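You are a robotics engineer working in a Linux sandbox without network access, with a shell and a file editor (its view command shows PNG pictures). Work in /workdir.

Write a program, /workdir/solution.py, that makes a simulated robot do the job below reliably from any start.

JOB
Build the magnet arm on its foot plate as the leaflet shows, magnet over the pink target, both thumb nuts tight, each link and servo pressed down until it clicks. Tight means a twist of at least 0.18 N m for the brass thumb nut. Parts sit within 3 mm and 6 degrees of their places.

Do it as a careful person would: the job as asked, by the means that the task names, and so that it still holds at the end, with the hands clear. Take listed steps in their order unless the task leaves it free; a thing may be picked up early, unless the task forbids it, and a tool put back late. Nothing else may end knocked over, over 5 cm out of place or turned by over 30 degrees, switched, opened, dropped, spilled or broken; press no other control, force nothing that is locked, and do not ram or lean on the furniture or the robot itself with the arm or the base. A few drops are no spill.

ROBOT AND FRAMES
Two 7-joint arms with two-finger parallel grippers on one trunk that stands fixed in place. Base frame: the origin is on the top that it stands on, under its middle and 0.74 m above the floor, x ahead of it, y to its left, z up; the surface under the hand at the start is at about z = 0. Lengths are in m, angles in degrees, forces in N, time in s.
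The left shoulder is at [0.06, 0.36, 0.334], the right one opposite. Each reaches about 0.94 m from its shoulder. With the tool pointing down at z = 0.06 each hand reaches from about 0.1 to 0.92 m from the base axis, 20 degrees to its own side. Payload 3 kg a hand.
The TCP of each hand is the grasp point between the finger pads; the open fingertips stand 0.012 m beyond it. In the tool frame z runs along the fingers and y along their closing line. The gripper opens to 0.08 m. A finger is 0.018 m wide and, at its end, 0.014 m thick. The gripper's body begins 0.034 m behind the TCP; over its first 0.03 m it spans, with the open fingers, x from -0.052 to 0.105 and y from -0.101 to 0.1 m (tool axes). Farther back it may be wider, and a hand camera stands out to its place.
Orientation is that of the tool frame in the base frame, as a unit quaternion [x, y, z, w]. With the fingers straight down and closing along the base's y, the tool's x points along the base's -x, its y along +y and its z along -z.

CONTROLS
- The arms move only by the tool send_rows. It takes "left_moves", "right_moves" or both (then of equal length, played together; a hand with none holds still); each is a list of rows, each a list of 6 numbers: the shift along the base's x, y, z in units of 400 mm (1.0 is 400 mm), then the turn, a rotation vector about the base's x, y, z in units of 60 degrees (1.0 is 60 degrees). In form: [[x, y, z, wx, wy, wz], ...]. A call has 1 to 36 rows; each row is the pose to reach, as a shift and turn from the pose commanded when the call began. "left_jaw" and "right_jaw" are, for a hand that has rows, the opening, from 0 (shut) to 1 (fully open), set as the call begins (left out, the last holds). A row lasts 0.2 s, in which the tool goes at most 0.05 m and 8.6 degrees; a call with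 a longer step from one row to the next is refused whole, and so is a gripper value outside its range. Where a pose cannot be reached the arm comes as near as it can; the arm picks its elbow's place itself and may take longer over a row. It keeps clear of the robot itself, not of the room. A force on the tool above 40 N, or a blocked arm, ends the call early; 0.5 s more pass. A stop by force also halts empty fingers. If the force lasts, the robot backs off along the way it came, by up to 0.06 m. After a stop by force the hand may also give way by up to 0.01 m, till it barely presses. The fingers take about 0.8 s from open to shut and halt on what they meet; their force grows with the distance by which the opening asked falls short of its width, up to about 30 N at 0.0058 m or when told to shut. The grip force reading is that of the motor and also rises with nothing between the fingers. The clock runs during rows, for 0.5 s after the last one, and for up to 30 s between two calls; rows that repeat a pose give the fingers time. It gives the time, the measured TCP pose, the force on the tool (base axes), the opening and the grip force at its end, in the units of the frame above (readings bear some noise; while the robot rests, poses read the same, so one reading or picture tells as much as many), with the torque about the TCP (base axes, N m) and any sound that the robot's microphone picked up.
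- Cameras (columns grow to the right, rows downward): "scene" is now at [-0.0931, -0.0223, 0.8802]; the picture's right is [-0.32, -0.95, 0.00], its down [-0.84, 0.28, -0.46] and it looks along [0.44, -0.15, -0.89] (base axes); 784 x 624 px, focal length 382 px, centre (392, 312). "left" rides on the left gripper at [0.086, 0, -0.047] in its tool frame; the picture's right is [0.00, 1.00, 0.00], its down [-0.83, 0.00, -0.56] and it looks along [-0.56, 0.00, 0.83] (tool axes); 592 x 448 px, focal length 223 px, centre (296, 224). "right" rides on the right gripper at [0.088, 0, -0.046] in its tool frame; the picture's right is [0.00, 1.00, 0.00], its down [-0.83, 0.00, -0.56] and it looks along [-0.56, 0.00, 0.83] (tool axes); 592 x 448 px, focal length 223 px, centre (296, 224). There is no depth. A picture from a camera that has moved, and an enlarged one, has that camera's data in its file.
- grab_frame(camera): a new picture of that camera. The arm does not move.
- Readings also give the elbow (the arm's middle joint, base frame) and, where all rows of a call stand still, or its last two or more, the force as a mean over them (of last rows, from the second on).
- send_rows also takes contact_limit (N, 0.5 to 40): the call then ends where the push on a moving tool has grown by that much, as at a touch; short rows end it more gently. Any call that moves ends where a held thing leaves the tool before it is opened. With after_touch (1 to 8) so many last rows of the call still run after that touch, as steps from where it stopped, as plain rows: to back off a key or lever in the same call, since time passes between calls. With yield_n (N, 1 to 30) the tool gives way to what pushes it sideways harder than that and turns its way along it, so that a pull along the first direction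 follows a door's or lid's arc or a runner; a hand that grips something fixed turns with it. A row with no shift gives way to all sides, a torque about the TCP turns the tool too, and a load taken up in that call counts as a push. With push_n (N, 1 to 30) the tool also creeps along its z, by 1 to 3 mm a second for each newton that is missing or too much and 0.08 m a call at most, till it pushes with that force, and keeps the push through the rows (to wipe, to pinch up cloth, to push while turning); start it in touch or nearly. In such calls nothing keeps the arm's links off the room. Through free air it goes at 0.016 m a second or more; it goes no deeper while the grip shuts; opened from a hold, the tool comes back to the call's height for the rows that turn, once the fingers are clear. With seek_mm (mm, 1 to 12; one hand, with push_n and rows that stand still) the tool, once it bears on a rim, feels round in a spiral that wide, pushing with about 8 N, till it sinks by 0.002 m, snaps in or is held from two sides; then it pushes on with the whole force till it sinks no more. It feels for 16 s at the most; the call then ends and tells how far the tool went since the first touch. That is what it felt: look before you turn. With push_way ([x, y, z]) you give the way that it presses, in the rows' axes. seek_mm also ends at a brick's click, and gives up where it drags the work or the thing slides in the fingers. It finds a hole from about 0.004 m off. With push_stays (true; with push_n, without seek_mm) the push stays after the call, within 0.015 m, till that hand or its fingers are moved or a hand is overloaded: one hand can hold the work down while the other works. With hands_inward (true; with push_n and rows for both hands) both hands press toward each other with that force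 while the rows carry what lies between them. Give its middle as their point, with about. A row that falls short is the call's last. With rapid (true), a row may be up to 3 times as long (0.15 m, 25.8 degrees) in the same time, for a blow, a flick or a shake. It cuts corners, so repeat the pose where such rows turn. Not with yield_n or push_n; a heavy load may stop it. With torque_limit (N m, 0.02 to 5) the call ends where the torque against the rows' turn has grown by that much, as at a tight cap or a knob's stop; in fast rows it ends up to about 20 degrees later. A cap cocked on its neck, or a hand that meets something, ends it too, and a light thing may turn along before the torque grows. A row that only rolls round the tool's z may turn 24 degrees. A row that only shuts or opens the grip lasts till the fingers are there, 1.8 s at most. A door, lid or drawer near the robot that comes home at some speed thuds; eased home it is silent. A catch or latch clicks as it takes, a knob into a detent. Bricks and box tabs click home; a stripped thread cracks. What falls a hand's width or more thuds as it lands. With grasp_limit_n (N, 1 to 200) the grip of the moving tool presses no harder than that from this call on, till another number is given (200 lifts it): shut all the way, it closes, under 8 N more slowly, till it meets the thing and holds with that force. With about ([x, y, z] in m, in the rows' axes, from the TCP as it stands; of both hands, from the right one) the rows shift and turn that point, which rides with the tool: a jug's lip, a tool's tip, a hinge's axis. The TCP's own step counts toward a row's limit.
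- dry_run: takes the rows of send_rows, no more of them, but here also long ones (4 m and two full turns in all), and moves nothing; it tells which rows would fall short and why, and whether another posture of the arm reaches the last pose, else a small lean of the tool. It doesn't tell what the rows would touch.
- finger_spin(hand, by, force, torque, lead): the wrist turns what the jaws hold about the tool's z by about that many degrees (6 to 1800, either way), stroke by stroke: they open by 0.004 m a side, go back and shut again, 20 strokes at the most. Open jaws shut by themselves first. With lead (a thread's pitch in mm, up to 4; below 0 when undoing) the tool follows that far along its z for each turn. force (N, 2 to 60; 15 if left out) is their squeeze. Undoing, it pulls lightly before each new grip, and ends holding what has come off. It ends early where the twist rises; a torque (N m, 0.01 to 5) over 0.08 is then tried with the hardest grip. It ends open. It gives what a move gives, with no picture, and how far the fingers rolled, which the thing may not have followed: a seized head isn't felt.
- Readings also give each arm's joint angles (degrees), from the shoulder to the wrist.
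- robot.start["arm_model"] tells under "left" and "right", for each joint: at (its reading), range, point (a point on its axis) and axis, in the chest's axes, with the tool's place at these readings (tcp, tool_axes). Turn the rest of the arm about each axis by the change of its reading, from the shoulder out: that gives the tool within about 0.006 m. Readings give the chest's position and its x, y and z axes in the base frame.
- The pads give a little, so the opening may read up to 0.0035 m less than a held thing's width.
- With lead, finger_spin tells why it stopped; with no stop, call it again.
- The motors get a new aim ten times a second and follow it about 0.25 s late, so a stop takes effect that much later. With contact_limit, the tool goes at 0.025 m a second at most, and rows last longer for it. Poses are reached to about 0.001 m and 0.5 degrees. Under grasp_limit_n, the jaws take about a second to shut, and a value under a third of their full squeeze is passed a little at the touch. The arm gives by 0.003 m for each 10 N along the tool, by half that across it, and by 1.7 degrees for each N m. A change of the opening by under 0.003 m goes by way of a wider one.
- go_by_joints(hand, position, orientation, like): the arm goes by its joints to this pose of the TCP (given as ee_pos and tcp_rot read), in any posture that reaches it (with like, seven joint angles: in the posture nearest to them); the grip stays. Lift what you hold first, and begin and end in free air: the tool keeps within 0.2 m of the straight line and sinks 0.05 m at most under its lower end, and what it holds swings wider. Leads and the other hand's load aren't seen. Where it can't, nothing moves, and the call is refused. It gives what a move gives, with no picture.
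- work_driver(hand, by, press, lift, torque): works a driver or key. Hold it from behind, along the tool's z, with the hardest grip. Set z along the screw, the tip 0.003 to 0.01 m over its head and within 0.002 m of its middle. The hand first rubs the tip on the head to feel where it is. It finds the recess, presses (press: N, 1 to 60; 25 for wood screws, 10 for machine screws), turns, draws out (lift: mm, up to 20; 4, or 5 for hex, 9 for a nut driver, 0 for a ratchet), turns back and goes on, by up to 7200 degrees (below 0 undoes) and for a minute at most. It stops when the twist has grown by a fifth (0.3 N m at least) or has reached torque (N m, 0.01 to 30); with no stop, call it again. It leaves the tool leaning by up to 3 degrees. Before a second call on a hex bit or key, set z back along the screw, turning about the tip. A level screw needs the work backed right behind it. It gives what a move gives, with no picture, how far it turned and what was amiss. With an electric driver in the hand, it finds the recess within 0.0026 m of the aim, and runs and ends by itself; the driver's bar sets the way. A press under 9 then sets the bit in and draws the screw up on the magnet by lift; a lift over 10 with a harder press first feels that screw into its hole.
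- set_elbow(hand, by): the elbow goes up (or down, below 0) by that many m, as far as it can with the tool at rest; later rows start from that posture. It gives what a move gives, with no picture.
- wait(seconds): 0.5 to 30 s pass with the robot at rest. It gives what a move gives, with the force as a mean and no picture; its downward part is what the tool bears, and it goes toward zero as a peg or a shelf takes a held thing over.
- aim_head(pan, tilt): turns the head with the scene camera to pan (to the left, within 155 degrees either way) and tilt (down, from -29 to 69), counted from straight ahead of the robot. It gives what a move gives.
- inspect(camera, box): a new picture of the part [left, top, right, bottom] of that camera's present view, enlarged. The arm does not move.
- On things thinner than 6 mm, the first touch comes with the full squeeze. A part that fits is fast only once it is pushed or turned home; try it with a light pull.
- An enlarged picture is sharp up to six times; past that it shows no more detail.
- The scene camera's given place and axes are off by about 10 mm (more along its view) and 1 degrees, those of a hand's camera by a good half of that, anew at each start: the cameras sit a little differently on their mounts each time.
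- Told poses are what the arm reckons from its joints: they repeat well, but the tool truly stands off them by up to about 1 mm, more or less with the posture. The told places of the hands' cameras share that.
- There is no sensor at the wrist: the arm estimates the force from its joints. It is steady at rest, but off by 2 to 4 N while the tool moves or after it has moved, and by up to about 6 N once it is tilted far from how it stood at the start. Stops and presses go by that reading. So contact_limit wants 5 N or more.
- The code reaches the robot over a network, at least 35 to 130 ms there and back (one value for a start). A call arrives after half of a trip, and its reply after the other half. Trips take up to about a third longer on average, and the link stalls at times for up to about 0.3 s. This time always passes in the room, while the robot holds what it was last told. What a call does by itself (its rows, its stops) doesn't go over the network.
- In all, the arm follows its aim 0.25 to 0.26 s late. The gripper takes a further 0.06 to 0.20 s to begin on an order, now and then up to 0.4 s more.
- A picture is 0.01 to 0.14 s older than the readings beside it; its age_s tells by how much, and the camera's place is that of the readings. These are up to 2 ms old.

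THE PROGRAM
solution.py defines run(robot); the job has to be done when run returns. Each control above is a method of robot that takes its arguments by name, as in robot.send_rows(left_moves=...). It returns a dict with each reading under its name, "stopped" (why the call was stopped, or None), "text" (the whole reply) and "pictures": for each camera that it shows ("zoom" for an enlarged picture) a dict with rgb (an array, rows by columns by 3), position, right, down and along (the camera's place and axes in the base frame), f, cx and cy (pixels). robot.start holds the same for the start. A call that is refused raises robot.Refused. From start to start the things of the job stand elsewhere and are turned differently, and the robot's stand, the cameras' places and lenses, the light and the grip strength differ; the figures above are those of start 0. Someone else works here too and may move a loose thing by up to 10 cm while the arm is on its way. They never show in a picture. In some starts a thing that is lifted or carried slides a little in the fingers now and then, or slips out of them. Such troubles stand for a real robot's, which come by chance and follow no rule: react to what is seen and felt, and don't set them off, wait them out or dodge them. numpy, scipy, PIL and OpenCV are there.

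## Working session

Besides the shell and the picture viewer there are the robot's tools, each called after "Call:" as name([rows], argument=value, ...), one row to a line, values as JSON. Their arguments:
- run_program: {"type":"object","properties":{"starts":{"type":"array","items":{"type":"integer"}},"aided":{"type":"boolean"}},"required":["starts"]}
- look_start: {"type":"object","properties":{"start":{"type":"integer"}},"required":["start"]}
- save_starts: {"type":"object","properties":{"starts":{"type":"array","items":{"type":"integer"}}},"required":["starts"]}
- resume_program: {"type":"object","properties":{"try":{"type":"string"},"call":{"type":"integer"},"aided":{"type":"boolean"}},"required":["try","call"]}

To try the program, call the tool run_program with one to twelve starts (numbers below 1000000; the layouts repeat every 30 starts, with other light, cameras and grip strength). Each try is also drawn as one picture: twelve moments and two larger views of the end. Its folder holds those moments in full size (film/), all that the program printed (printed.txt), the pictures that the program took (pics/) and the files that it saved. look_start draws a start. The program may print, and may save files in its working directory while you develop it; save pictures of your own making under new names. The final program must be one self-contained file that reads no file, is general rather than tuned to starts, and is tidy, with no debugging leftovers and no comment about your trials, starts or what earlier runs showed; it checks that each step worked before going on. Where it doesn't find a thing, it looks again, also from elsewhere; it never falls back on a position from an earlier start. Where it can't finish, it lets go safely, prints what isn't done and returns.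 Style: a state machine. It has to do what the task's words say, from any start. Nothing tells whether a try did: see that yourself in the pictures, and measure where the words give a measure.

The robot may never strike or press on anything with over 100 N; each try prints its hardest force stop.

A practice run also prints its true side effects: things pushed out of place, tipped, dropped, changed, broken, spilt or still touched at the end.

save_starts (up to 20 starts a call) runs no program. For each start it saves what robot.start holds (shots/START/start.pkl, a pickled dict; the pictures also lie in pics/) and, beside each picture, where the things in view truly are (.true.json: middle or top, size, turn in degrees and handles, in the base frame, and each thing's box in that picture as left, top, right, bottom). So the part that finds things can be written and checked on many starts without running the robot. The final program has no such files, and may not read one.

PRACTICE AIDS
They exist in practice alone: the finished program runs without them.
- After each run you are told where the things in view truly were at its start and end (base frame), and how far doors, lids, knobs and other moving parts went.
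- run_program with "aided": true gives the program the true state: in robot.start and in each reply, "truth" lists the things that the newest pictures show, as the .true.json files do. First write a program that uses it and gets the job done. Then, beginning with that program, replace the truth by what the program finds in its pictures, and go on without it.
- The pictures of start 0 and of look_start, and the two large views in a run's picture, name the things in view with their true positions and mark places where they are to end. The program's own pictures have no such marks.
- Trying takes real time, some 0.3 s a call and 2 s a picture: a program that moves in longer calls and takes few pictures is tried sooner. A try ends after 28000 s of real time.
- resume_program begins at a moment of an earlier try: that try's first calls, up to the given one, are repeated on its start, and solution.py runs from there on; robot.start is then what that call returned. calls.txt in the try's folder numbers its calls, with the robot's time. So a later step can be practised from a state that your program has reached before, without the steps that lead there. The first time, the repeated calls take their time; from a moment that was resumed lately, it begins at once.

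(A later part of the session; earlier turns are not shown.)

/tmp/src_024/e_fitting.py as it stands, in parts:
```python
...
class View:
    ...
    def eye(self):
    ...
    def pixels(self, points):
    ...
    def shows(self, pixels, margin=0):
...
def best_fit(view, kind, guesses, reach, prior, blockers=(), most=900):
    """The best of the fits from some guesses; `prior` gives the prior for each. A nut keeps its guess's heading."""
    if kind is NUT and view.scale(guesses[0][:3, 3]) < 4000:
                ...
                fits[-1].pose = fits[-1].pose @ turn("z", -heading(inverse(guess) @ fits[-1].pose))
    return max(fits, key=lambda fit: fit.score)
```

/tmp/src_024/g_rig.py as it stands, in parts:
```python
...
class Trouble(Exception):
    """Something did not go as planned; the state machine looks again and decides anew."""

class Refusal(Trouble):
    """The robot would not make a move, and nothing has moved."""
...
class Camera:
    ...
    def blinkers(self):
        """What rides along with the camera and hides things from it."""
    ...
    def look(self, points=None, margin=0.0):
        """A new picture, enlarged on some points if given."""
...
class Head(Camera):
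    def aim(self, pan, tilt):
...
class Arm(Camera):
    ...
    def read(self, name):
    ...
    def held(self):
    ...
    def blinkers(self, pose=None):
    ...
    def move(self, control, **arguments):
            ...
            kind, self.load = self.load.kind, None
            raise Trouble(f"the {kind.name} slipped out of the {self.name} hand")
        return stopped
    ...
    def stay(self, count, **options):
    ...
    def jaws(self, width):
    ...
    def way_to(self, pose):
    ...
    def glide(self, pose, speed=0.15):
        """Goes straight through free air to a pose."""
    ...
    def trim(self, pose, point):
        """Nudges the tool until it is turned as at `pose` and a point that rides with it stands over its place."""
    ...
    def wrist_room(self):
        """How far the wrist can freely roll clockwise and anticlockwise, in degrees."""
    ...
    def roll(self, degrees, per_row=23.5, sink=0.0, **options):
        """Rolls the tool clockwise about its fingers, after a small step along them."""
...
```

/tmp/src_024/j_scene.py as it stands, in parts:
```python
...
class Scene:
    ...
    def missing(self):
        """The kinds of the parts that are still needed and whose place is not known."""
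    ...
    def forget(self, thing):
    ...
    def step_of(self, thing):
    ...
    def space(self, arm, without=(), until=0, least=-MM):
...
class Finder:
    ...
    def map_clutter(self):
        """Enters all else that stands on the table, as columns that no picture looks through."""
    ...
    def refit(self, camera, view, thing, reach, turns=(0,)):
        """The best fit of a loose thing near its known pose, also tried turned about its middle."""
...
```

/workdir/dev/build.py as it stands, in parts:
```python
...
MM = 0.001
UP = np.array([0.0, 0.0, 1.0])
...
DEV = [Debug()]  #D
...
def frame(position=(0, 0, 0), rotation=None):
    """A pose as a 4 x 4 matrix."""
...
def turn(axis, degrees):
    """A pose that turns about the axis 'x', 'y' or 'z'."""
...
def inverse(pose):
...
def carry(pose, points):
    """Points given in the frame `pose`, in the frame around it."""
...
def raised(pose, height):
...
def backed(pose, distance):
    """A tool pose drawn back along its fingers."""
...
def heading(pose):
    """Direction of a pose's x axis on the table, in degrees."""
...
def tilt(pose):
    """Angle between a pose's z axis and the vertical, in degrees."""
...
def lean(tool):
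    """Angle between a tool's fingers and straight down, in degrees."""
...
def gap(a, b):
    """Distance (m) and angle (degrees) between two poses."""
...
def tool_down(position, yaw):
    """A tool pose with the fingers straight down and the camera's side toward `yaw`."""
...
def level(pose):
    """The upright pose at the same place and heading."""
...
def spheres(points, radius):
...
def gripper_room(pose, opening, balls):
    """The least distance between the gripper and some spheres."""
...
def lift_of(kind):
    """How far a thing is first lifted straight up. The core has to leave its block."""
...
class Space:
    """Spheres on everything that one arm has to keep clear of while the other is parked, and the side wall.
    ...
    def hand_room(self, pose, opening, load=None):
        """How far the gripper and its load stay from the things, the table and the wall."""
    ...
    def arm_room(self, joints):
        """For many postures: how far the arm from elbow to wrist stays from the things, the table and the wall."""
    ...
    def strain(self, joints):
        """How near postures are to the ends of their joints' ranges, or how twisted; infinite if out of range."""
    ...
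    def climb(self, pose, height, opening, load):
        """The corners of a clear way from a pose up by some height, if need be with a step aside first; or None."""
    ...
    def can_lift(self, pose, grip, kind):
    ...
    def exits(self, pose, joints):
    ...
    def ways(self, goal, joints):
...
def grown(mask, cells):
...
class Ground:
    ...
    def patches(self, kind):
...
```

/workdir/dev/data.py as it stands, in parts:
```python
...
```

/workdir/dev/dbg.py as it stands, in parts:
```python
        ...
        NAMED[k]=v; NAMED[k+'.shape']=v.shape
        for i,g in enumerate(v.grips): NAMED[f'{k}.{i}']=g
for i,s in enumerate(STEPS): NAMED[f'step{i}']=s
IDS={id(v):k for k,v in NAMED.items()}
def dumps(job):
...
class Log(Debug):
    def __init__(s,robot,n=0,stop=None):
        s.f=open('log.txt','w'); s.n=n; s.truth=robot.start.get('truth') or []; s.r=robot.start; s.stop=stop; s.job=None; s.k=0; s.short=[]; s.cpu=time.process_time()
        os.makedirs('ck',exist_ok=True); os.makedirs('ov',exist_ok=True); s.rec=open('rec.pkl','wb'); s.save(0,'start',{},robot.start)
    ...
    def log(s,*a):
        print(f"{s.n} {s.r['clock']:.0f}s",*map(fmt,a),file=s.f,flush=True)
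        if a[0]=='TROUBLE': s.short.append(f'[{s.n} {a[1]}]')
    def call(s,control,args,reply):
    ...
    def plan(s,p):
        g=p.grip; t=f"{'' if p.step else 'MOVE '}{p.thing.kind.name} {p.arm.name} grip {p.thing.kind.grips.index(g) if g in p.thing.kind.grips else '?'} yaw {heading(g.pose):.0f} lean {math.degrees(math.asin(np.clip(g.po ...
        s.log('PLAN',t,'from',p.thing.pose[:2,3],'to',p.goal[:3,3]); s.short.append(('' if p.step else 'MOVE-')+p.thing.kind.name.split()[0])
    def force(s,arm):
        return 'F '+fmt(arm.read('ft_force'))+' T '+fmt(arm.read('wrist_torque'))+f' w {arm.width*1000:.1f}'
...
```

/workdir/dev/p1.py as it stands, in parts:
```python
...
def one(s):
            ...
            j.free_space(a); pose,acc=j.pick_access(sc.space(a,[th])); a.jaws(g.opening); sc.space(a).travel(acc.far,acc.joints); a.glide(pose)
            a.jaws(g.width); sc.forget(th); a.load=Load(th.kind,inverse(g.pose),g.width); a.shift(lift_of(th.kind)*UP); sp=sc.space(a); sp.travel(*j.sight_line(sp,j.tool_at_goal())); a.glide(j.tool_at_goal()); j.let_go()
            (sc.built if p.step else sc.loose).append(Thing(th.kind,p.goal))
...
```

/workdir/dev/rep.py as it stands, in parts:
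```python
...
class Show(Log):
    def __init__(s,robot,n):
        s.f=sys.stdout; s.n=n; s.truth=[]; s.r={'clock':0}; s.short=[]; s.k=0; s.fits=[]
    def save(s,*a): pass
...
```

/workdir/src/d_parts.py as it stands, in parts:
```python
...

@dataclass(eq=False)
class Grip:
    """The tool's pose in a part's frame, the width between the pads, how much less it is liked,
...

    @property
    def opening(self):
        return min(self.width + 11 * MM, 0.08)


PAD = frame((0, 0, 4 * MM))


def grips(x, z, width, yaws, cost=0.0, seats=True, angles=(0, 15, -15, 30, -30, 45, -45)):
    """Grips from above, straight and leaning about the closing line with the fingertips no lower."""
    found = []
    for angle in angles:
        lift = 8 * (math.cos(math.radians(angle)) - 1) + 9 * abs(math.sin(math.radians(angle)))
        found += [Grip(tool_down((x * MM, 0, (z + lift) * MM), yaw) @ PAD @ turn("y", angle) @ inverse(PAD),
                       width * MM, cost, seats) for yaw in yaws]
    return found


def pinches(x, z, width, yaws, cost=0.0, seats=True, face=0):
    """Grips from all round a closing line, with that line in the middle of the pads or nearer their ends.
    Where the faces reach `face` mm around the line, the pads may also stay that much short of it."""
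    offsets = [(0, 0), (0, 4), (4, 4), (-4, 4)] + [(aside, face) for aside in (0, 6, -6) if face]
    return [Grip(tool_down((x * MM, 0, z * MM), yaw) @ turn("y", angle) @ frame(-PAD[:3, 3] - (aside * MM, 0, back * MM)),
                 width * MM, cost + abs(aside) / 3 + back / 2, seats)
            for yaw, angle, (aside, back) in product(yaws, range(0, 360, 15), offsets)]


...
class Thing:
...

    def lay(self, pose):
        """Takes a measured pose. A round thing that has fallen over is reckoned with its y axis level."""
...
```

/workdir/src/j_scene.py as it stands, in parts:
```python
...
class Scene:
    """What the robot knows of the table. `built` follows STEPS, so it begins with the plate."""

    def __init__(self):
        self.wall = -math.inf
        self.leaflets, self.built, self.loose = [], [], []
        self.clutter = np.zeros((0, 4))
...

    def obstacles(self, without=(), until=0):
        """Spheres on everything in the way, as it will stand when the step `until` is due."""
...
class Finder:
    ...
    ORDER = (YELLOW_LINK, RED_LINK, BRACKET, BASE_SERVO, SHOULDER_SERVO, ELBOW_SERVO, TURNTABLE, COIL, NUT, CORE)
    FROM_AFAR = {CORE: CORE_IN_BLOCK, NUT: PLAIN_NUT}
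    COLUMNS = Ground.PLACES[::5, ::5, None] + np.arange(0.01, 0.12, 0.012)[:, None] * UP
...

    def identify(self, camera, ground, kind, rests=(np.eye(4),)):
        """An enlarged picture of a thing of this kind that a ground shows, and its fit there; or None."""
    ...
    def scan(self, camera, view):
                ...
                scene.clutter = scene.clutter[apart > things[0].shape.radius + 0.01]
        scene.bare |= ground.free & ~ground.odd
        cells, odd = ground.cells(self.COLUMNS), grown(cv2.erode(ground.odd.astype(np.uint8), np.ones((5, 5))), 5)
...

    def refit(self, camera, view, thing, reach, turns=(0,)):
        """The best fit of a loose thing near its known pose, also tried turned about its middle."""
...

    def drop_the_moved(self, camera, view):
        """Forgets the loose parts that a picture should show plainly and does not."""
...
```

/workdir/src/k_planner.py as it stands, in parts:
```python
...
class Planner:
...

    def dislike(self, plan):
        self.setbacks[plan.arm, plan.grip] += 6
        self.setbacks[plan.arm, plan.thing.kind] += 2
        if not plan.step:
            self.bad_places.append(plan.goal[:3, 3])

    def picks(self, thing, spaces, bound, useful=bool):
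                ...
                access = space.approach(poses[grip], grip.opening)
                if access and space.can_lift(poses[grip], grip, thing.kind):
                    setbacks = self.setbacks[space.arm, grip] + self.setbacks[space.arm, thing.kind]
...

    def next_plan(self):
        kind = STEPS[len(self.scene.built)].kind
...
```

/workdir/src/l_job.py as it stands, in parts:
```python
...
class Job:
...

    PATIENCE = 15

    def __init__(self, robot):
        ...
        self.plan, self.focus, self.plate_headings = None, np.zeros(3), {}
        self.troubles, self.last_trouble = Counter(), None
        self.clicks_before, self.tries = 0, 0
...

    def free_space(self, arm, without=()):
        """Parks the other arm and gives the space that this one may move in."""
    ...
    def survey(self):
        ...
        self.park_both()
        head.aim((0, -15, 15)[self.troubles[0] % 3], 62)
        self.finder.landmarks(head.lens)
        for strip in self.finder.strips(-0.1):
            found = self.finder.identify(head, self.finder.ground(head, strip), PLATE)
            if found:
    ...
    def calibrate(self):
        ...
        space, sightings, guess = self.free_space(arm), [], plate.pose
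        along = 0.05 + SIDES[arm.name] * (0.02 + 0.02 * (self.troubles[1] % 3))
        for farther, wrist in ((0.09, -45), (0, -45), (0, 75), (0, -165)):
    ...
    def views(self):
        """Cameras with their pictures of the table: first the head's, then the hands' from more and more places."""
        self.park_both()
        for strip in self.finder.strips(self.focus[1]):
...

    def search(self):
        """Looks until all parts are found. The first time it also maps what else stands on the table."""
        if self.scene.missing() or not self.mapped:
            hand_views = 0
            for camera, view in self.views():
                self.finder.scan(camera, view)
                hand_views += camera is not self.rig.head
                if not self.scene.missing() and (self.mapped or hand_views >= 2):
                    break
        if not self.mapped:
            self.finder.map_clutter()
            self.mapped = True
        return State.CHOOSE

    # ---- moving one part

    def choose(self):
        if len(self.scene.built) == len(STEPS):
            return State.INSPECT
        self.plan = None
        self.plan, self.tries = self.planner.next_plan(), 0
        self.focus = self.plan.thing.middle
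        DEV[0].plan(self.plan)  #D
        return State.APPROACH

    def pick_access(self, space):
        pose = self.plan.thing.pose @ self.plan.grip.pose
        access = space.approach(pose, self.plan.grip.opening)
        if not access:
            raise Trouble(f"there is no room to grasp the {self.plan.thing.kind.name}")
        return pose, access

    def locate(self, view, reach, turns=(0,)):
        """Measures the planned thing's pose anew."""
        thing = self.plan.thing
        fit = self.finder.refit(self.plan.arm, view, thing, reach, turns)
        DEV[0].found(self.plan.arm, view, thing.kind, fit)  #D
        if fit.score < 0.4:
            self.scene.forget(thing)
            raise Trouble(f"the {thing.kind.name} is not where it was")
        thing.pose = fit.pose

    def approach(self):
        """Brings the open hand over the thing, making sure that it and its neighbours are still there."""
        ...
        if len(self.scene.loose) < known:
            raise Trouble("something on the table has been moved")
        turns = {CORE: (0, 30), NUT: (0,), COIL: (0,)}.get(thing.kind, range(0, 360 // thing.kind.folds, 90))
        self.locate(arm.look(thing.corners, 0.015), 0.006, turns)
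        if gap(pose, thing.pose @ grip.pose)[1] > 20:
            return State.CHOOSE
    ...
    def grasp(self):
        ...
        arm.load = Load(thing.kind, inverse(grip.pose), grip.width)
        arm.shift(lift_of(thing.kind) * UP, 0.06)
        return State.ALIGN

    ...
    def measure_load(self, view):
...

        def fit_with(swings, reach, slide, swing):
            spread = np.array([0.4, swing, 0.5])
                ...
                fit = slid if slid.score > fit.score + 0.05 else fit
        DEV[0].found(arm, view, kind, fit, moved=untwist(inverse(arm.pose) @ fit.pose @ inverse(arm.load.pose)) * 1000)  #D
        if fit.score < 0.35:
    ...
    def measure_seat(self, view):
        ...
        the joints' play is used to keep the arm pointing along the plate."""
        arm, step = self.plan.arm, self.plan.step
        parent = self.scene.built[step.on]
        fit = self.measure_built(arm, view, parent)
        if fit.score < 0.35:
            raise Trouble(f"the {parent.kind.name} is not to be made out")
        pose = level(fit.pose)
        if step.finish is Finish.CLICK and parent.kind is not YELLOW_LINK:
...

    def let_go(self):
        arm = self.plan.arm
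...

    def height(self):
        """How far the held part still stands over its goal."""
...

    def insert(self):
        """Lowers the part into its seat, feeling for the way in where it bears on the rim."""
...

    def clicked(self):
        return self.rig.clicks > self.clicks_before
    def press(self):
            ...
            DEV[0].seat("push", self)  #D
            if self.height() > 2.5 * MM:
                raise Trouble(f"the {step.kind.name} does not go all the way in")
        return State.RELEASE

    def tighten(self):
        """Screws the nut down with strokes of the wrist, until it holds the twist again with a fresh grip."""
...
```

```bash
cd /workdir/dev; cat > /tmp/e.py <<'EOF'
from ed import *
# fitting
sub('e_fitting.py','''    """The best of the fits from some guesses; `prior` gives the prior for each. A nut keeps its guess's heading."""''','''    """The best of the fits from some guesses, in doubt an upright one; `prior` gives the prior for each guess.
    A round thing keeps its guess's heading."""''')
sub('e_fitting.py','''key=lambda fit: fit.score)''','''key=lambda fit: fit.score + 0.03 * (tilt(fit.pose) < 8))''')
# rig
sub('g_rig.py','''class Refusal(Trouble):''','''class Mishap(Trouble):
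    """Trouble that is not the plan's fault: a thing was moved, or it slipped."""


class Refusal(Trouble):''')
sub('g_rig.py','raise Trouble(f"the {kind.name} slipped','raise Mishap(f"the {kind.name} slipped')
# scene
sub('j_scene.py','''    """What the robot knows of the table. `built` follows STEPS, so it begins with the plate."""''','''    """What the robot knows of the table. `built` follows STEPS, so it begins with the plate.
    `fallen` holds the kinds that may no longer stand upright on the table."""''')
sub('j_scene.py','''self.leaflets, self.built, self.loose = [], [], []''','''self.leaflets, self.built, self.loose, self.fallen = [], [], [], set()''')
sub('j_scene.py','''    def obstacles(self, without=(), until=0):''','''    def has_entered(self, thing):
        """Whether a part that counts as loose is in fact some way into its seat."""
        number = self.step_of(thing)
        if number != len(self.built) or not thing.upright:
            return False
        *aside, height = thing.pose[:3, 3] - self.seat(number)[:3, 3]
        return math.hypot(*aside) < 3 * MM and -4 * MM < height < (STEPS[number].depth - 2.5) * MM

    def floors(self, eye, spot):
        """The heights of the table and of the built parts that the line from an eye to a spot passes just over."""
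        cloud, heights = np.concatenate([carry(thing.pose, thing.shape.cloud) for thing in self.built]), {0.0}
        for height in np.arange(0.01, 0.27, 0.005):
            point = spot + (eye - spot) * height / eye[2]
            top = cloud[np.linalg.norm(cloud[:, :2] - point[:2], axis=1) < 0.008, 2].max(initial=0)
            if 0.004 < height - top < 0.03 and min(abs(top - other) for other in heights) > 0.008:
                heights.add(top)
        return sorted(heights)[:3]

    def obstacles(self, without=(), until=0):''')
sub('j_scene.py','''@dataclass
class Sighting:''','''def resting_fit(view, kind, guesses, reach, blockers, may_lean, most=900):
    """The best fit of a thing that lies flat as in some guess, unless it clearly leans or lies higher."""
    fit = best_fit(view, kind, guesses, reach, partial(resting_prior, kind), blockers, most)
    if may_lean:
        middle = carry(fit.pose, kind.shape.middle)
        guesses = [frame(middle) @ turn(axis, angle) @ frame(-middle) @ fit.pose
                   for axis, angle in (("x", 0), ("x", 15), ("x", -15), ("y", 15), ("y", -15))]
        leaning = best_fit(view, kind, guesses, reach, partial(
            stiffness, shift=(6, 6, 5), tilt=(10, 10, 10), spinless=kind.folds == 360), blockers, most)
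        if leaning.score > fit.score + 0.06:
            return leaning
    return fit


@dataclass
class Sighting:''')
between('j_scene.py','    def identify(self','        scene.bare |=','''    def rests(self, kind, ground, patch):
        """The ways in which a thing that shows as a patch may be lying."""
        if kind not in self.scene.fallen:
            return [np.eye(4)]
        return [raised(rest, floor) for floor in self.scene.floors(ground.view.eye, patch.mean(0)) for rest in kind.rests]

    def identify(self, camera, ground, kind, looks):
        """An enlarged picture of a thing of a kind that a ground shows, and its fit there; or None.
        `looks` is the kind as it appears from afar."""
        blockers, options = self.scene.things + camera.blinkers(), []
        least = 0.0 if kind in (PLATE, CORE) else 0.3
        for patch in ground.patches(looks)[:6]:
            guesses = [sorted(ground.guesses(looks, rest, patch), key=lambda guess: -guess[0])
                       for rest in self.rests(kind, ground, patch)]
            top = max((found[0][0] for found in guesses if found), default=-1)
            if top > least:
                options.append((top, [pose for found in guesses for value, pose in found[:14] if value > top - 0.25]))
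        for top, poses in sorted(options, key=lambda option: -option[0])[:3]:
            view = camera.look(np.concatenate([carry(pose, looks.shape.corners) for pose in poses]), 0.01)
            fit = resting_fit(view, looks, poses, 0.008 if kind is PLATE else 0.006, blockers,
                              kind in self.scene.fallen, 500)
            paint = ground.agreement(*ground.silhouette(looks.shape, fit.pose))
            spill = ground.spill(Thing(looks, fit.pose))
            DEV[0].found(camera, view, looks, fit, top=top, paint=paint, spill=spill, guesses=len(poses))  #D
            if fit.score - spill > 0.47 and (kind is PLATE or paint > max(least, top - 0.3)):
                return view, fit
        return None

    def at_seat(self, camera, view):
        """The part that is due, if a camera sees it in its seat or standing on it; in a list."""
        scene = self.scene
        step, seat = STEPS[len(scene.built)], scene.seat(len(scene.built))
        guesses = [raised(seat, height * MM) for height in np.linspace(0, step.depth, 2 + int(step.depth / 7))]
        corners = np.concatenate([carry(pose, step.kind.shape.corners) for pose in guesses])
        if camera is self.rig.head or view.shows(view.pixels(corners)).mean() < 0.9:
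            return []
        view = camera.look(corners, 0.01)
        fit = best_fit(view, step.kind, guesses, 0.006, partial(
            stiffness, shift=(4, 4, 4), tilt=(3, 3, 5), spinless=step.kind is COIL), scene.things + camera.blinkers())
        DEV[0].found(camera, view, step.kind, fit, seat=1)  #D
        return [Thing(step.kind, fit.pose)] if fit.score > 0.48 else []

    def find(self, camera, ground, kind):
        """What a picture shows of a missing part: that part, with its block if it stands in one; or nothing."""
        scene, fallen = self.scene, kind in self.scene.fallen
        seated = fallen and kind is STEPS[len(scene.built)].kind and self.at_seat(camera, ground.view)
        if seated:
            return seated
        if kind is CORE:
            found = self.identify(camera, ground, CORE_IN_BLOCK, CORE_IN_BLOCK)
            if found:
                return [Thing(BLOCK, found[1].pose), Thing(CORE, raised(found[1].pose, 4 * MM))]
        found = (fallen or kind is not CORE) and self.identify(camera, ground, kind, self.FROM_AFAR.get(kind, kind))
        return [Thing(kind, found[1].pose).laid()] if found else []

    def scan(self, camera, view):
        """Looks for the missing parts in one picture, and notes where else it shows the table to be bare or taken."""
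        scene = self.scene
        if CORE in scene.missing() and CORE not in scene.fallen:
            scene.loose = [thing for thing in scene.loose if thing.kind is not BLOCK]
        ground = self.ground(camera, view)
        for kind in sorted(scene.missing(), key=self.ORDER.index):
            things = self.find(camera, ground, kind)
            if things:
                scene.loose += things
                ground.free &= ~grown(ground.behind(things), 3)
                apart = np.linalg.norm(scene.clutter[:, :2] - things[0].middle[:2], axis=1)
                scene.clutter = scene.clutter[apart > things[0].shape.radius + 0.01]
''')
sub('j_scene.py','least = 0.0 if kind in (PLATE, CORE) else 0.3','least = 0.0 if kind in (PLATE, CORE, CORE_IN_BLOCK) else 0.3')
sub('j_scene.py','FROM_AFAR = {CORE: CORE_IN_BLOCK, NUT: PLAIN_NUT}','FROM_AFAR = {NUT: PLAIN_NUT}')
between('j_scene.py','    def refit(self','    def drop_the_moved','''    def refit(self, camera, view, thing, reach, doubt=False):
        """The best fit of a loose thing near its known pose; in doubt also in the poses that look much like it."""
        kind, fallen, turns = thing.kind, thing.kind in self.scene.fallen, [np.eye(4)]
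        if doubt and kind is CORE:
            turns.append(turn("z", 30))
        elif doubt:
            turns = [twin for twin in kind.twins if fallen or tilt(twin) < 1]
        guesses = [kind.grounded(thing.pose @ motion, thing.corners[:, 2].min()) for motion in turns]
        return resting_fit(view, kind, guesses, reach, self.blockers(camera, thing), fallen)

''')
between('d_parts.py','    def lay(self, pose):',None,'''    def laid(self):
        """The thing itself. If it is round and has fallen over, its frame is turned so that its y axis is level."""
        if self.kind.round and 8 <= tilt(self.pose) <= 172:
            self.pose = self.pose @ turn("z", math.degrees(math.atan2(-self.pose[2, 1], -self.pose[2, 0])))
        return self


''')
sub('k_planner.py','''    def dislike(self, plan):
        self.setbacks[plan.arm, plan.grip] += 6
        self.setbacks[plan.arm, plan.thing.kind] += 2
        if not plan.step:
''','''    def dislike(self, plan, blame=1.0):
        self.setbacks[plan.arm, plan.grip] += 6 * blame
        self.setbacks[plan.arm, plan.thing.kind] += 2 * blame
        if blame == 1 and not plan.step:
''')
sub('k_planner.py','if access and space.can_lift(poses[grip], grip, thing.kind):','if access and (self.scene.has_entered(thing) or space.can_lift(poses[grip], grip, thing.kind)):')
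# job
sub('l_job.py','    PATIENCE = 15\n','    PATIENCE = 20\n')
between('l_job.py','        self.troubles, self.last_trouble','    def free_space','''        self.effort, self.trouble, self.troubled_state = Counter(), None, None
        self.clicks_before, self.tries = 0, 0

    @property
    def due(self):
        """The number of the step that is to be done next."""
        return len(self.scene.built)

    def run(self, state=State.SURVEY):
        while state is not State.DONE:
            if state in (State.RECOVER, State.CHOOSE) and self.effort[self.due] > self.PATIENCE:
                state = State.GIVE_UP
            DEV[0].state(self, state)  #D
            try:
                state = getattr(self, state.name.lower())()
            except (Trouble, ValueError) as trouble:
                DEV[0].log("TROUBLE", trouble)  #D
                DEV[0].error(trouble)  #D
                self.trouble, self.troubled_state = trouble, state
                self.effort[self.due] += 1
                state = State.DONE if state is State.GIVE_UP else State.RECOVER

''')
sub('l_job.py','head.aim((0, -15, 15)[self.troubles[0] % 3], 62)','head.aim((0, -15, 15)[self.effort[0] % 3], 62)')
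sub('l_job.py','(self.troubles[1] % 3)','(self.effort[1] % 3)')
sub('l_job.py','self.finder.ground(head, strip), PLATE)','self.finder.ground(head, strip), PLATE, PLATE)')
sub('l_job.py','''        """Cameras with their pictures of the table: first the head's, then the hands' from more and more places."""
''','''        """Cameras with their pictures of the table: of a hand that is out, of the head, then from more and more places."""
        for arm in self.rig.arms:
            if not arm.parked:
                yield arm, arm.look()
''')
between('l_job.py','    def search(self):','    def pick_access','''    def search(self):
        """Looks for the missing parts: everywhere for the one that is due, a little for the others.
        The first time it also maps what else stands on the table."""
        scene, hand_views, kind = self.scene, 0, STEPS[self.due].kind

        def found():
            return any(thing.kind is kind for thing in scene.loose)

        for camera, view in self.views() if scene.missing() else ():
            with suppress(Trouble):
                self.finder.scan(camera, view)
            hand_views += camera is not self.rig.head
            enough = 2 if not scene.missing() else 4 if self.mapped else 12
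            if found() and (hand_views >= enough or (self.mapped and not scene.missing())):
                break
        if not self.mapped:
            self.finder.map_clutter()
            self.mapped = True
        if not found():
            scene.fallen.update(scene.missing())
            scene.loose = [thing for thing in scene.loose if thing.kind in (BLOCK, CORE)]
            self.effort[self.due] += 4
            raise Trouble(f"the {kind.name} is not to be found")
        return State.CHOOSE

    # ---- moving one part

    def choose(self):
        self.plan = None
        if self.due == len(STEPS):
            return State.INSPECT
        due = [thing for thing in self.scene.loose if thing.kind is STEPS[self.due].kind]
        if not due:
            return State.SEARCH
        self.effort[self.due] += 1
        self.plan, self.tries = self.planner.next_plan(due), 0
        self.focus = self.plan.thing.middle
        DEV[0].plan(self.plan)  #D
        return State.APPROACH

''')
between('k_planner.py','    def next_plan(self):',None,'''    def next_plan(self, due):
        plan = first(self.options(due))
        if not plan:
            raise Trouble(f"no hand can bring the {due[0].kind.name} to its seat")
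        return plan


''')
between('l_job.py','    def locate(self','    def approach(self','''    def locate(self, view, reach, doubt=False):
        """Measures the planned thing's pose anew."""
        thing = self.plan.thing
        fit = self.finder.refit(self.plan.arm, view, thing, reach, doubt)
        DEV[0].found(self.plan.arm, view, thing.kind, fit)  #D
        if fit.score < 0.4:
            self.scene.forget(thing)
            raise Mishap(f"the {thing.kind.name} is not where it was")
        thing.pose = fit.pose
        thing.laid()

''')
sub('l_job.py','''            raise Trouble("something on the table has been moved")
        turns = {CORE: (0, 30), NUT: (0,), COIL: (0,)}.get(thing.kind, range(0, 360 // thing.kind.folds, 90))
        self.locate(arm.look(thing.corners, 0.015), 0.006, turns)
''','''            raise Mishap("something on the table has been moved")
        self.locate(arm.look(thing.corners, 0.015), 0.006, doubt=True)
''')
sub('l_job.py','''        arm.shift(lift_of(thing.kind) * UP, 0.06)
''','''        if self.plan.step and self.scene.has_entered(thing):
            self.plan.goal = min(thing.kind.alike(self.plan.goal), key=lambda seat: gap(seat, thing.pose)[1])
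            self.clicks_before = self.rig.clicks
            return self.fastening
        arm.shift(lift_of(thing.kind) * UP, 0.06)
''')
between('l_job.py','        def fit_with(swings','        DEV[0].found(arm, view, kind, fit, moved','''        def fit_with(slides, swings, reach, slide, swing):
            spread = np.array([0.4, swing, 0.5])
            if kind.round:
                spread = np.maximum(spread, 6 * np.abs(arm.load.pose[:3, 2]))
            spins = (0, 30) if kind is CORE and len(slides) > 1 else (0,)
            guesses = [raised(arm.pose @ PAD @ turn("y", angle) @ inverse(PAD) @ arm.load.pose, -down * MM) @ turn("z", spin)
                       for down, angle, spin in product(slides, swings, spins)]
            return best_fit(view, kind, guesses, reach, lambda pose: stiffness(
                pose, (slide, 1, slide), spread, arm.pose[:3, :3], kind.folds == 360), arm.blinkers())

        fit = fit_with([0], [0], 0.003, 1.5, 0.4)
        for enough, *search in (0.8, [0], [0], 0.004, 4, 4), (0.6, [0, 6, 12, 18], [0, -12, 12, -25, 25], 0.005, 5, 7):
            if fit.score < enough:
                slid = fit_with(*search)
                fit = slid if slid.score > fit.score + 0.05 else fit
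''')
between('l_job.py','    def let_go(self):','    def height(self)','''    def let_go(self, thing):
        """Opens the hand and draws it off a thing: straight up if that is clear, else back along the fingers."""
        arm, opening = self.plan.arm, self.plan.grip.opening
        arm.load = None
        arm.jaws(opening)
        own = spheres(carry(thing.pose, thing.shape.cloud), 0)
        clear = all(gripper_room(raised(arm.pose, rise), opening, own) > 0 for rise in (0.01, 0.02, 0.035, 0.05))
        arm.glide(raised(arm.pose, 0.05) if clear else backed(arm.pose, 0.04), 0.08)

    def lower(self, height):
        """Lowers the held part until it is some way over its goal, ready to stop at a touch."""
        arm = self.plan.arm
        arm.glide(raised(self.tool_at_goal(), max(height, min(self.height(), height + 0.025))), 0.08)
        if arm.shift(arm.way_to(raised(self.tool_at_goal(), height)), 0.025, contact_limit=8):
            raise Trouble(f"the {arm.load.kind.name} met something on its way down")

    def set_down(self):
        plan, arm = self.plan, self.plan.arm
        self.lower(0.008)
        arm.shift(arm.way_to(raised(self.tool_at_goal(), -2 * MM)), 0.015, contact_limit=6)
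        DEV[0].pose("set", arm, self.tool_at_goal())  #D
        if self.height() > 4 * MM:
            raise Trouble(f"the {arm.load.kind.name} met something over the table")
        plan.thing = Thing(arm.load.kind, plan.settled).laid()
        self.let_go(plan.thing)
        self.scene.loose.append(plan.thing)
        self.locate(arm.look(plan.thing.corners, 0.012), 0.005)
        return State.CHOOSE

''')
between('l_job.py','    def insert(self):','    def clicked(self)','''    @property
    def fastening(self):
        return State.TIGHTEN if self.plan.step.finish is Finish.TIGHTEN else State.PRESS

    def insert(self):
        """Lowers the part into the mouth of its seat, feeling for the way in where it bears on the rim."""
        arm, step = self.plan.arm, self.plan.step
        depth = step.depth * MM
        arm.glide(raised(self.tool_at_goal(), self.plan.hover), 0.1)
        self.lower(depth + 0.008)
        self.measure_load(arm.look(arm.held.corners, 0.008))
        over = raised(self.tool_at_goal(), depth + 0.003)
        arm.glide(over, 0.05)
        arm.trim(over, arm.load.pose[:3, 3])
        DEV[0].seat("over", self)  #D
        self.clicks_before = self.rig.clicks
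        stopped = arm.shift(-0.009 * UP, 0.008, contact_limit=6)
        DEV[0].seat("mouth", self)  #D
        if stopped and self.height() > depth - 2.5 * MM and not self.clicked():
            arm.stay(2, push_n=8, seek_mm=3, push_way=[0, 0, -1])
            DEV[0].seat("seek", self)  #D
            if self.height() > depth - 2.5 * MM and not self.clicked():
                raise Trouble(f"the {step.kind.name} does not find its way in")
        return self.fastening

''')
sub('l_job.py','''        arm, step = self.plan.arm, self.plan.step
        if step.finish is Finish.CLICK:
            for share''','''        arm, step = self.plan.arm, self.plan.step
        if self.height() > MM and not self.clicked():
            arm.shift(-(self.height() + 3 * MM) * UP, 0.02, contact_limit=6)
            DEV[0].seat("slide", self)  #D
        if step.finish is Finish.CLICK:
            for share''')
sub('l_job.py','''            if self.height() > 2.5 * MM:
                raise Trouble(f"the {step.kind.name} does not go all''','''            if self.height() > 3.5 * MM:
                raise Trouble(f"the {step.kind.name} does not go all''')
between('l_job.py','    def tighten(self):',None,'''    def regrip_nut(self, centre):
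        """Takes the nut afresh, with the fingers straight down and the wrist wound back."""
        arm, grip = self.plan.arm, self.plan.grip
        arm.jaws(grip.width + 5 * MM)
        if lean(arm.pose) > 1:
            arm.glide(tool_down(centre, heading(arm.pose)), 0.05)
        arm.roll(-max(10, arm.wrist_room()[1]))
        arm.glide(tool_down(centre, heading(arm.pose)), 0.05)
        arm.jaws(0)
        if abs(arm.width - grip.width) > 2.5 * MM:
            raise Trouble("the fingers have lost the nut")

    def tighten(self):
        """Screws the nut down with strokes of the wrist, until it holds the twist again with a fresh grip."""
        arm, grip = self.plan.arm, self.plan.grip
        centre, seated = (arm.held.pose @ grip.pose)[:3, 3], (self.plan.goal @ grip.pose)[2, 3]
        arm.load, bitten = None, False
        if lean(arm.pose) > 2 or math.dist(arm.pose[:2, 3], centre[:2]) > 1.5 * MM:
            self.regrip_nut(centre)
        for _ in range(20):
            if bitten and "torque" in arm.roll(20, 1.5, torque_limit=TIGHT):
                DEV[0].pose("tight", arm, arm.pose)  #D
                return State.RELEASE
            room = arm.wrist_room()[0]
            bitten = "torque" in arm.roll(max(10, room), sink=0.7 * MM, torque_limit=TIGHT)
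            centre[2] = max(seated, centre[2] - PITCH * (room - arm.wrist_room()[0]) / 360)
            DEV[0].pose("stroke", arm, tool_down(centre, heading(arm.pose)), room - arm.wrist_room()[0], arm.joints)  #D
            self.regrip_nut(centre)
        raise Trouble("the nut does not get tight")

    def release(self):
        """Lets go and looks whether the part sits in its seat."""
        arm, step = self.plan.arm, self.plan.step
        thing = Thing(step.kind, self.plan.goal)
        if step.kind is CORE:
            thing.pose = frame(thing.pose[:3, 3]) @ turn("z", heading(arm.held.pose))
        self.let_go(thing)
        fit = self.measure_built(arm, arm.look(thing.corners, 0.01), thing)
        if fit.score < 0.36 or gap(fit.pose, thing.pose)[0] > 3.5 * MM:
            raise Trouble(f"the {step.kind.name} does not sit in its seat")
        self.scene.built.append(Thing(step.kind, self.scene.seat(self.due)))
        return State.CHOOSE

    # ---- trouble, and the end

    def way_back(self):
        """A plan that sets the held part down: where it was taken from if that was on the table, else in a clearing."""
        thing = self.plan.thing
        place = thing.pose
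        if thing.kind is CORE or thing.corners[:, 2].min() > 0.015:
            clearing = next(iter(self.planner.clearings(thing)), thing.middle)
            place = thing.kind.grounded(frame(clearing - thing.middle) @ place)
        return replace(self.plan, goal=place, settled=place, step=None)

    def back_out(self):
        """Lifts the held part off its goal to try again, or after three tries to set it down and take it anew."""
        plan, arm = self.plan, self.plan.arm
        if math.dist(arm.held.pose[:2, 3], plan.goal[:2, 3]) < 0.02 and self.height() < plan.hover - 0.005:
            held_fast = arm.shift((plan.hover - self.height()) * UP, 0.025, contact_limit=2 + 4 * min(self.tries, 4))
            if held_fast and plan.step and self.height() < plan.step.depth * MM:
                self.tries += 1
                return self.fastening
        if self.tries >= 3 and plan.thing.kind is not CORE:
            self.planner.dislike(plan)
            self.plan, self.tries = self.way_back(), 0
        return State.ALIGN

    def withdraw(self, arm, opening):
        """Opens a hand and takes it up, away from whatever lies under it."""
        arm.jaws(max(arm.width, opening))
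        if lean(arm.pose) > 20 and self.troubled_state in (State.APPROACH, State.GRASP):
            arm.shift(0.04 * (UP if self.plan.retreat is None else self.plan.retreat), 0.08)
        arm.shift(0.03 * UP, 0.025, contact_limit=10)
        for pose in self.scene.space(arm).exits(arm.pose, arm.joints)[:3][-1][0][1:]:
            arm.glide(pose, 0.1)

    def recover(self):
        """Backs out of whatever went wrong and goes on from where things stand."""
        plan = self.plan
        if plan and plan.arm.load:
            return self.back_out()
        if plan:
            self.planner.dislike(plan, 0.25 if isinstance(self.trouble, Mishap) else 1)
            if self.troubled_state is not State.APPROACH:
                self.scene.fallen.add(plan.thing.kind)
                self.focus = plan.arm.pose[:3, 3] * (1, 1, 0)
            try:
                if not plan.arm.parked:
                    self.withdraw(plan.arm, plan.grip.opening)
            finally:
                self.plan = None
        if not self.scene.built:
            return State.SURVEY
        return State.CALIBRATE if self.uncalibrated else State.SEARCH if self.due < len(STEPS) else State.INSPECT

    def inspect(self):
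        """Takes the hands away and looks whether the arm still stands as it was built."""
        head, built = self.rig.head, self.scene.built
        self.park_both()
        view = head.look(np.concatenate([thing.corners for thing in built[1:]]), 0.01)
        astray = [thing.kind.name for thing in built if thing.kind in (YELLOW_LINK, BRACKET)
                  and self.measure_built(head, view, thing, 0.005).score < 0.33]
        print("Not in place at the end: " + ", ".join(astray) if astray else "The magnet arm is built.")
        return State.DONE

    def give_up(self):
        """Tells what is not done, sets down what is held and takes the hands away."""
        undone = [step.kind.name for step in STEPS[max(1, self.due):]] or ["taking the hands away"]
        print(f"Stopped because {self.trouble or 'no move helped'}. Not done: {', '.join(undone)}.")
        if self.plan and self.plan.arm.load:
            with suppress(Trouble):
                self.plan = self.way_back()
                self.align()
                self.set_down()
        if self.plan and self.plan.arm.load:
            with suppress(Trouble):
                self.plan.arm.shift(-self.plan.arm.held.corners[:, 2].min() * UP, 0.025, contact_limit=5)
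                self.let_go(self.plan.arm.held)
        self.park_both()
        return State.DONE


def run(robot):
    Job(robot).run()
''')
EOF
export OMP_NUM_THREADS=1 OPENBLAS_NUM_THREADS=1; python -B - < /tmp/e.py
python - <<'EOF'
s=open('/workdir/dev/dbg.py').read()
s=s.replace("""        for i,g in enumerate(v.grips): NAMED[f'{k}.{i}']=g
""","""        for i,g in enumerate(v.grips): NAMED[f'{k}.{i}']=g
        for i,g in enumerate(v.pinches): NAMED[f'{k}.p{i}']=g
""")
s=s.replace("""grip {p.thing.kind.grips.index(g) if g in p.thing.kind.grips else '?'} yaw {heading(g.pose):.0f} lean {math.degrees(math.asin(np.clip(g.pose[2,0],-1,1))):.0f}""","""grip {IDS[id(g)].split('.')[1]} lean {math.degrees(math.asin(np.clip((p.thing.pose@g.pose)[2,0],-1,1))):.0f}>{math.degrees(math.asin(np.clip((p.goal@g.pose)[2,0],-1,1))):.0f} tilt {tilt(p.thing.pose):.0f}>{tilt(p.goal):.0f}>{tilt(p.settled):.0f}""")
s=s.replace("""    def force(s,arm):""","""    def error(s,e):
        if not isinstance(e,Trouble): traceback.print_exc(file=s.f); s.short.append('[!!VALUEERROR]')
    def force(s,arm):""")
open('/workdir/dev/dbg.py','w').write(s)
s=open('/workdir/dev/p1.py').read()
s=s.replace("j.let_go()","j.let_go(Thing(th.kind,p.goal))")
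open('/workdir/dev/p1.py','w').write(s)
EOF
echo "def run(robot): drive(robot,stop=lambda job,state: state is State.RECOVER and len(DEV[0].troubles)>6)" > r1.py
python - <<'EOF'
s=open('/workdir/dev/dbg.py').read()
s=s.replace("s.short=[]; s.cpu","s.short=[]; s.troubles=[]; s.cpu").replace("if a[0]=='TROUBLE': s.short.append(f'[{s.n} {a[1]}]')","if a[0]=='TROUBLE': s.short.append(f'[{s.n} {a[1]}]'); s.troubles.append(a[1])")
open('/workdir/dev/dbg.py','w').write(s)
s=open('/workdir/dev/rep.py').read()
s=s.replace("s.short=[];","s.short=[]; s.troubles=[];")
open('/workdir/dev/rep.py','w').write(s)
EOF
sh mk.sh; time python -B p1.py
```

```text
0 25s hops 61 base:l2 bras:r2 MOVEred:r3 bras:l4 grey:l11/15 shou:l2 red:r2 elbo:r16/30 MOVEyell:r17/45 yell:l4 blue:r14/15 red:r6 stee:r10
1 20s hops 69 MOVEelbo:r2 base:r2 bras:l9 MOVEbras:l13/20 bras:r2 grey:r15 shou:r7/15 red:l2 elbo:r7 yell:l3 blue:l15/15 red:r10 stee:l7
2 35s hops 52 base:l6 bras:r6 MOVEred:r2 bras:r2 grey:r7 shou:r4 red:r2 elbo:l16/30 MOVEyell:r7 yell:r16/15 [blue magnet bracket: there is no clear way for the right arm] [blue magnet bracket: there is no clear way for the right arm] [blue magnet bracket: there is no clear way for the right arm] [blue magnet bracket: there is no clear way for the right arm] [blue magnet bracket: there is no clear way for the right arm] [blue magnet bracket: there is no clear way for the right arm] [blue magnet bracket: there is no clear way for the right arm] [red magnet coil: there is no clear way for the right arm] [steel magnet core: there is no clear way for the right arm]
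3 20s hops 67 base:l10 bras:r4 bras:l4 grey:l6/15 shou:r2 red:l5 elbo:l2 MOVEyell:r10/15 yell:l10/15 blue:r2 red:r9 stee:l7
4 13s hops 50 base:l2 bras:r8 bras:r7 grey:r2 shou:l3 red:l2 - yell:l8 blue:l2 red:r4 stee:l8
5 62s hops 59 MOVEelbo:r3 base:r2 bras:r2 bras:r3 MOVEshou:r2 grey:r11/15 shou:r2 red:l2 elbo:r3 MOVEyell:l12 yell:r7 blue:r8 [red magnet coil: there is no clear way for the right arm] [red magnet coil: there is no clear way for the right arm] [red magnet coil: there is no clear way for the right arm] [red magnet coil: there is no clear way for the right arm] [red magnet coil: there is no clear way for the right arm] [red magnet coil: there is no clear way for the right arm] [red magnet coil: there is no clear way for the right arm] [steel magnet core: there is no clear way for the right arm]
6 34s hops 71 base:l2 bras:l3 bras:l6 grey:r2 shou:r2 [red link: there is no clear way for the right arm] [red link: there is no clear way for the right arm] [red link: there is no clear way for the right arm] [red link: there is no clear way for the right arm] [red link: there is no clear way for the right arm] [red link: there is no clear way for the right arm] [red link: there is no clear way for the right arm] elbo:l10/15 MOVEyell:r15 yell:r17/30 blue:l14/15 red:r7 stee:l7
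7 20s hops 65 base:l10 bras:r2 bras:l5 grey:r2 shou:r11/15 red:l2 elbo:r4 yell:l8 blue:l2 red:l18/30 stee:l7
8 24s hops 65 base:l12 bras:r2 bras:r2 grey:l13/30 shou:r5 red:l2 elbo:l3 yell:l19/30 blue:r7 red:l17/15 stee:l13/15
9 27s hops 71 base:l16/15 bras:l13 MOVEbras:r11/20 bras:l4 grey:l12 shou:l2 red:r1 elbo:r19/30 yell:l8 blue:r8 red:l5 stee:r16/30
10 35s hops 77 [base servo: there is no clear way for the right arm] [base servo: there is no clear way for the right arm] [base servo: there is no clear way for the right arm] [base servo: there is no clear way for the right arm] [base servo: there is no clear way for the right arm] [base servo: there is no clear way for the right arm] [base servo: there is no clear way for the right arm] [brass thumb nut: there is no clear way for the right arm] [brass thumb nut: there is no clear way for the right arm] [grey turntable: there is no clear way for the right arm] shou:l11/15 red:r3 elbo:l5 yell:r33 blue:l7/15 red:r8/15 stee:l12/15
11 31s hops 65 MOVEelbo:r16/15 base:r4 bras:l3 bras:l4 grey:l2 shou:r12 red:r1 elbo:r10/15 [yellow link: there is no clear way for the right arm] yell:r30/45 blue:r12/15 red:l12/15 stee:r10/15
12 28s hops 63 base:l2 bras:l1 bras:l4 grey:r12/15 shou:r3 red:l14/15 elbo:l7 MOVEyell:l12/15 yell:l9 blue:l6 [red magnet coil: there is no clear way for the right arm] red:r18/15 stee:l9
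13 36s hops 75 base:r3 bras:r2 MOVEbras:r8/20 bras:l2 grey:l9 shou:r9 red:l2 elbo:l2 [yellow link: there is no clear way for the right arm] MOVEyell:l19/45 yell:r16 blue:r2 red:l10/15 stee:l10
14 24s hops 48 base:r2 bras:r1 MOVEbras:r7/20 bras:r1 grey:r5 shou:r2 red:l7/15 elbo:l3 yell:l8 blue:l6 red:r13/30 stee:l8
15 24s hops 51 base:r2 bras:l3 bras:l3 grey:r21/30 shou:r4 red:l3 elbo:l13 yell:l9 blue:l15/15 red:l16/45 stee:l11/15
16 23s hops 52 base:r3 bras:r2 bras:l3 grey:l3 shou:l2 red:l2 elbo:l7 yell:r4 blue:l2 red:r20/15 stee:l13/15
17 17s hops 52 base:r7 bras:r2 bras:r2 MOVEgrey:r4 grey:r2 shou:r2 red:l2 elbo:l10/15 yell:r7 blue:r8 red:l5 stee:l11/15
18 19s hops 52 base:l23/45 bras:l1 bras:r1 grey:r2 shou:r12/15 red:l10/15 elbo:l2 yell:l20/30 blue:l3 red:r9/15 stee:l10
19 14s hops 54 base:r2 bras:l3 bras:l8 grey:r8/15 shou:r3 red:r5 elbo:l2 yell:l11/15 blue:r11 red:r5 stee:l10
real	4m35.194s
user	8m56.970s
sys	0m0.349s
```

```bash
cd /workdir/dev; cat > p6.py <<'EOF'
from p1 import *
old=Space.travel
class Stop(BaseException): pass
def tr(s,goal,joints):
    p0,j0=s.arm.pose,s.arm.joints
    try: return old(s,goal,joints)
    except Trouble:
        a=s.arm; ups,downs=s.exits(a.pose,a.joints),s.exits(goal,joints)
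        print('FAIL',a.name,a.load and a.load.kind.name,'from',p0[:3,3],j0,'\n now',a.pose[:3,3],a.joints,'\n to',goal[:3,3],joints,'ups',len(ups),'downs',len(downs),'nways',len(list(islice(s.ways(goal,joints),5))))
        for nm,E in (('up',ups),('down',downs)):
            c,j=E[-1]; print('  ',nm,'top',c[-1][:3,3],'armroom',s.arm_room(j[None]),'hand',s.hand_room(c[-1],a.width,a.load),'strain',s.strain(j[None]))
            h=(0.04, 0.08, 0.12, 0.17, 0.22, 0.28, 0.35,.4)[len(E)-1]; cc=s.climb(c[0],h,a.width,a.load)
            if cc: top,arr=s.kinematics.glide(j,cc[-1]); print('     next',top,arr,s.arm_room(top),s.strain(top))
            else: print('     no climb')
        raise Stop
Space.travel=tr
def f(s):
    try: one(s)
    except Stop: print('layout',s,flush=True)
if __name__=='__main__':
    with Pool(2) as p: p.map(f,[int(a) for a in sys.argv[1:]],1)
EOF
export OMP_NUM_THREADS=1 OPENBLAS_NUM_THREADS=1; python -B p6.py 2 5 6 10 11 12 13
```

```text
FAIL right blue magnet bracket from [ 0.289 -0.209  0.041] [  16.892    7.091   16.19   167.823   25.56    18.43  -164.   ] 
 now [ 0.289 -0.209  0.261] [  42.815  -39.602  -15.274  163.385   -0.112   66.813 -140.   ] 
 to [ 0.355 -0.047  0.307] [ 44.124 -23.609  -0.341 150.114  15.386  44.023 -56.386] ups 1 downs 8 nways 0
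   up top [ 0.289 -0.209  0.261] armroom [-0.021] hand 0.1 strain [1.051]
     next [[  42.752  -42.846  -14.274  159.248    0.164   74.098 -138.881]] [ True] [-0.03] [0.862]
   down top [ 0.355 -0.047  0.657] armroom [0.045] hand 0.1 strain [0.896]
     next [[ 43.05  -16.711  -1.689  82.865  11.016 103.544 -45.025]] [ True] [0.063] [0.922]
layout 2
FAIL right red magnet coil from [0.071 0.206 0.082] [ 41.914  34.788  40.133 128.755 -47.019  16.341   4.   ] 
 now [0.071 0.206 0.082] [ 41.914  34.788  40.133 128.755 -47.019  16.341   4.   ] 
 to [0.355 0.066 0.33 ] [ 56.061 -10.324  -2.702 134.25   12.015  44.571 -44.357] ups 1 downs 8 nways 0
   up top [0.071 0.206 0.082] armroom [0.025] hand 0.002532231313575481 strain [3.504]
     next [[ 31.639  24.462  54.326 136.946 -37.49   18.908   0.863]] [ True] [-0.006] [3.446]
   down top [0.355 0.066 0.68 ] armroom [0.119] hand 0.1 strain [1.017]
     next [[ 54.805   3.308  -4.079  56.084  10.195 108.61  -34.945]] [ True] [0.116] [1.078]
layout 5
FAIL right red link from [ 0.204 -0.431  0.131] [ 90.533  51.615 -92.961 165.851  38.719  82.898 -44.   ] 
 now [ 0.204 -0.431  0.131] [ 90.533  51.615 -92.961 165.851  38.719  82.898 -44.   ] 
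 to [0.376 0.065 0.254] [ 37.229  21.376   5.924 102.883  26.956  91.306  35.277] ups 4 downs 8 nways 0
   up top [ 0.204 -0.431  0.251] armroom [0.005] hand 0.006476429303772253 strain [5.441]
     next [[ 101.146   65.119 -124.442  157.602   16.304  109.575  -49.769]] [ True] [-0.002] [5.397]
   down top [0.376 0.065 0.604] armroom [0.151] hand 0.1 strain [4.693]
     next [[ 33.24   51.954  17.469  -1.889  47.914 153.823  89.265]] [False] [0.149] [inf]
layout 6
FAIL right base servo from [ 0.137 -0.051  0.081] [ -31.012   41.591   72.77   165.473 -142.117   24.542  -94.   ] 
 now [ 0.137 -0.051  0.081] [ -31.012   41.591   72.77   165.473 -142.117   24.542  -94.   ] 
 to [0.357 0.03  0.129] [  5.435  25.737  41.45  124.27    5.704  57.164  43.128] ups 2 downs 8 nways 0
   up top [ 0.137 -0.051  0.121] armroom [0.005] hand 0.014715739768876905 strain [15.172]
     next [[ -63.281   27.434  110.142  169.728 -118.892    6.858 -104.387]] [ True] [-0.005] [16.559]
   down top [0.357 0.03  0.479] armroom [0.125] hand 0.1 strain [2.243]
     next [[ -2.35    3.103  46.993  86.716  19.962 111.945  49.163]] [ True] [0.124] [2.232]
layout 10
FAIL right red magnet coil from [0.305 0.149 0.082] [112.286  35.863 -43.111 125.965  20.569  25.599  64.   ] 
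 now [0.305 0.149 0.082] [112.286  35.863 -43.111 125.965  20.569  25.599  64.   ] 
 to [0.355 0.166 0.33 ] [ 60.045   3.499  -0.883 118.339  10.751  45.711 -37.489] ups 1 downs 7 nways 0
   up top [0.305 0.149 0.082] armroom [0.002] hand 0.022009128157344057 strain [3.239]
     next [[116.817  31.283 -48.725 126.865  16.751  29.648  65.676]] [ True] [-0.006] [3.3]
   down top [0.355 0.166 0.61 ] armroom [0.053] hand 0.04970843149513034 strain [0.96]
     next [[ 58.858  15.221  -1.646  48.697   8.694 103.223 -29.717]] [ True] [0.023] [1.637]
layout 12
FAIL right yellow link from [ 0.232 -0.431  0.042] [ -22.338   12.967   -7.247  161.741 -163.306   -5.64   114.   ] 
 now [ 0.232 -0.431  0.042] [ -22.338   12.967   -7.247  161.741 -163.306   -5.64   114.   ] 
 to [ 0.355 -0.152  0.283] [ 36.852 -30.028  -1.663 155.898  -1.031  54.129 -53.962] ups 1 downs 8 nways 0
   up top [ 0.232 -0.431  0.042] armroom [0.033] hand 0.017111743799873944 strain [inf]
     next [[  -1.459    4.296  -23.979  162.683 -172.537  -13.513  127.383]] [ True] [0.033] [inf]
   down top [ 0.355 -0.152  0.633] armroom [0.151] hand 0.1 strain [0.43]
     next [[ 37.1   -22.285  -1.226  88.032  -0.512 114.252 -54.22 ]] [ True] [0.151] [0.428]
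layout 11
FAIL right yellow link from [0.087 0.203 0.064] [ 50.692  33.311  29.568 129.315 -44.118  11.064  10.   ] 
 now [0.087 0.203 0.064] [ 50.692  33.311  29.568 129.315 -44.118  11.064  10.   ] 
 to [0.386 0.315 0.079] [ 76.608  54.03  -13.408  76.21   -5.375  48.478  85.339] ups 2 downs 8 nways 0
   up top [0.087 0.203 0.104] armroom [0.022] hand 0.007270857628890334 strain [3.106]
     next [[ 31.704  17.186  54.309 139.2   -25.807  18.295  -0.228]] [ True] [-0.01] [2.979]
   down top [0.386 0.315 0.429] armroom [0.018] hand 0.012393238367854373 strain [5.525]
     no climb
layout 13
```

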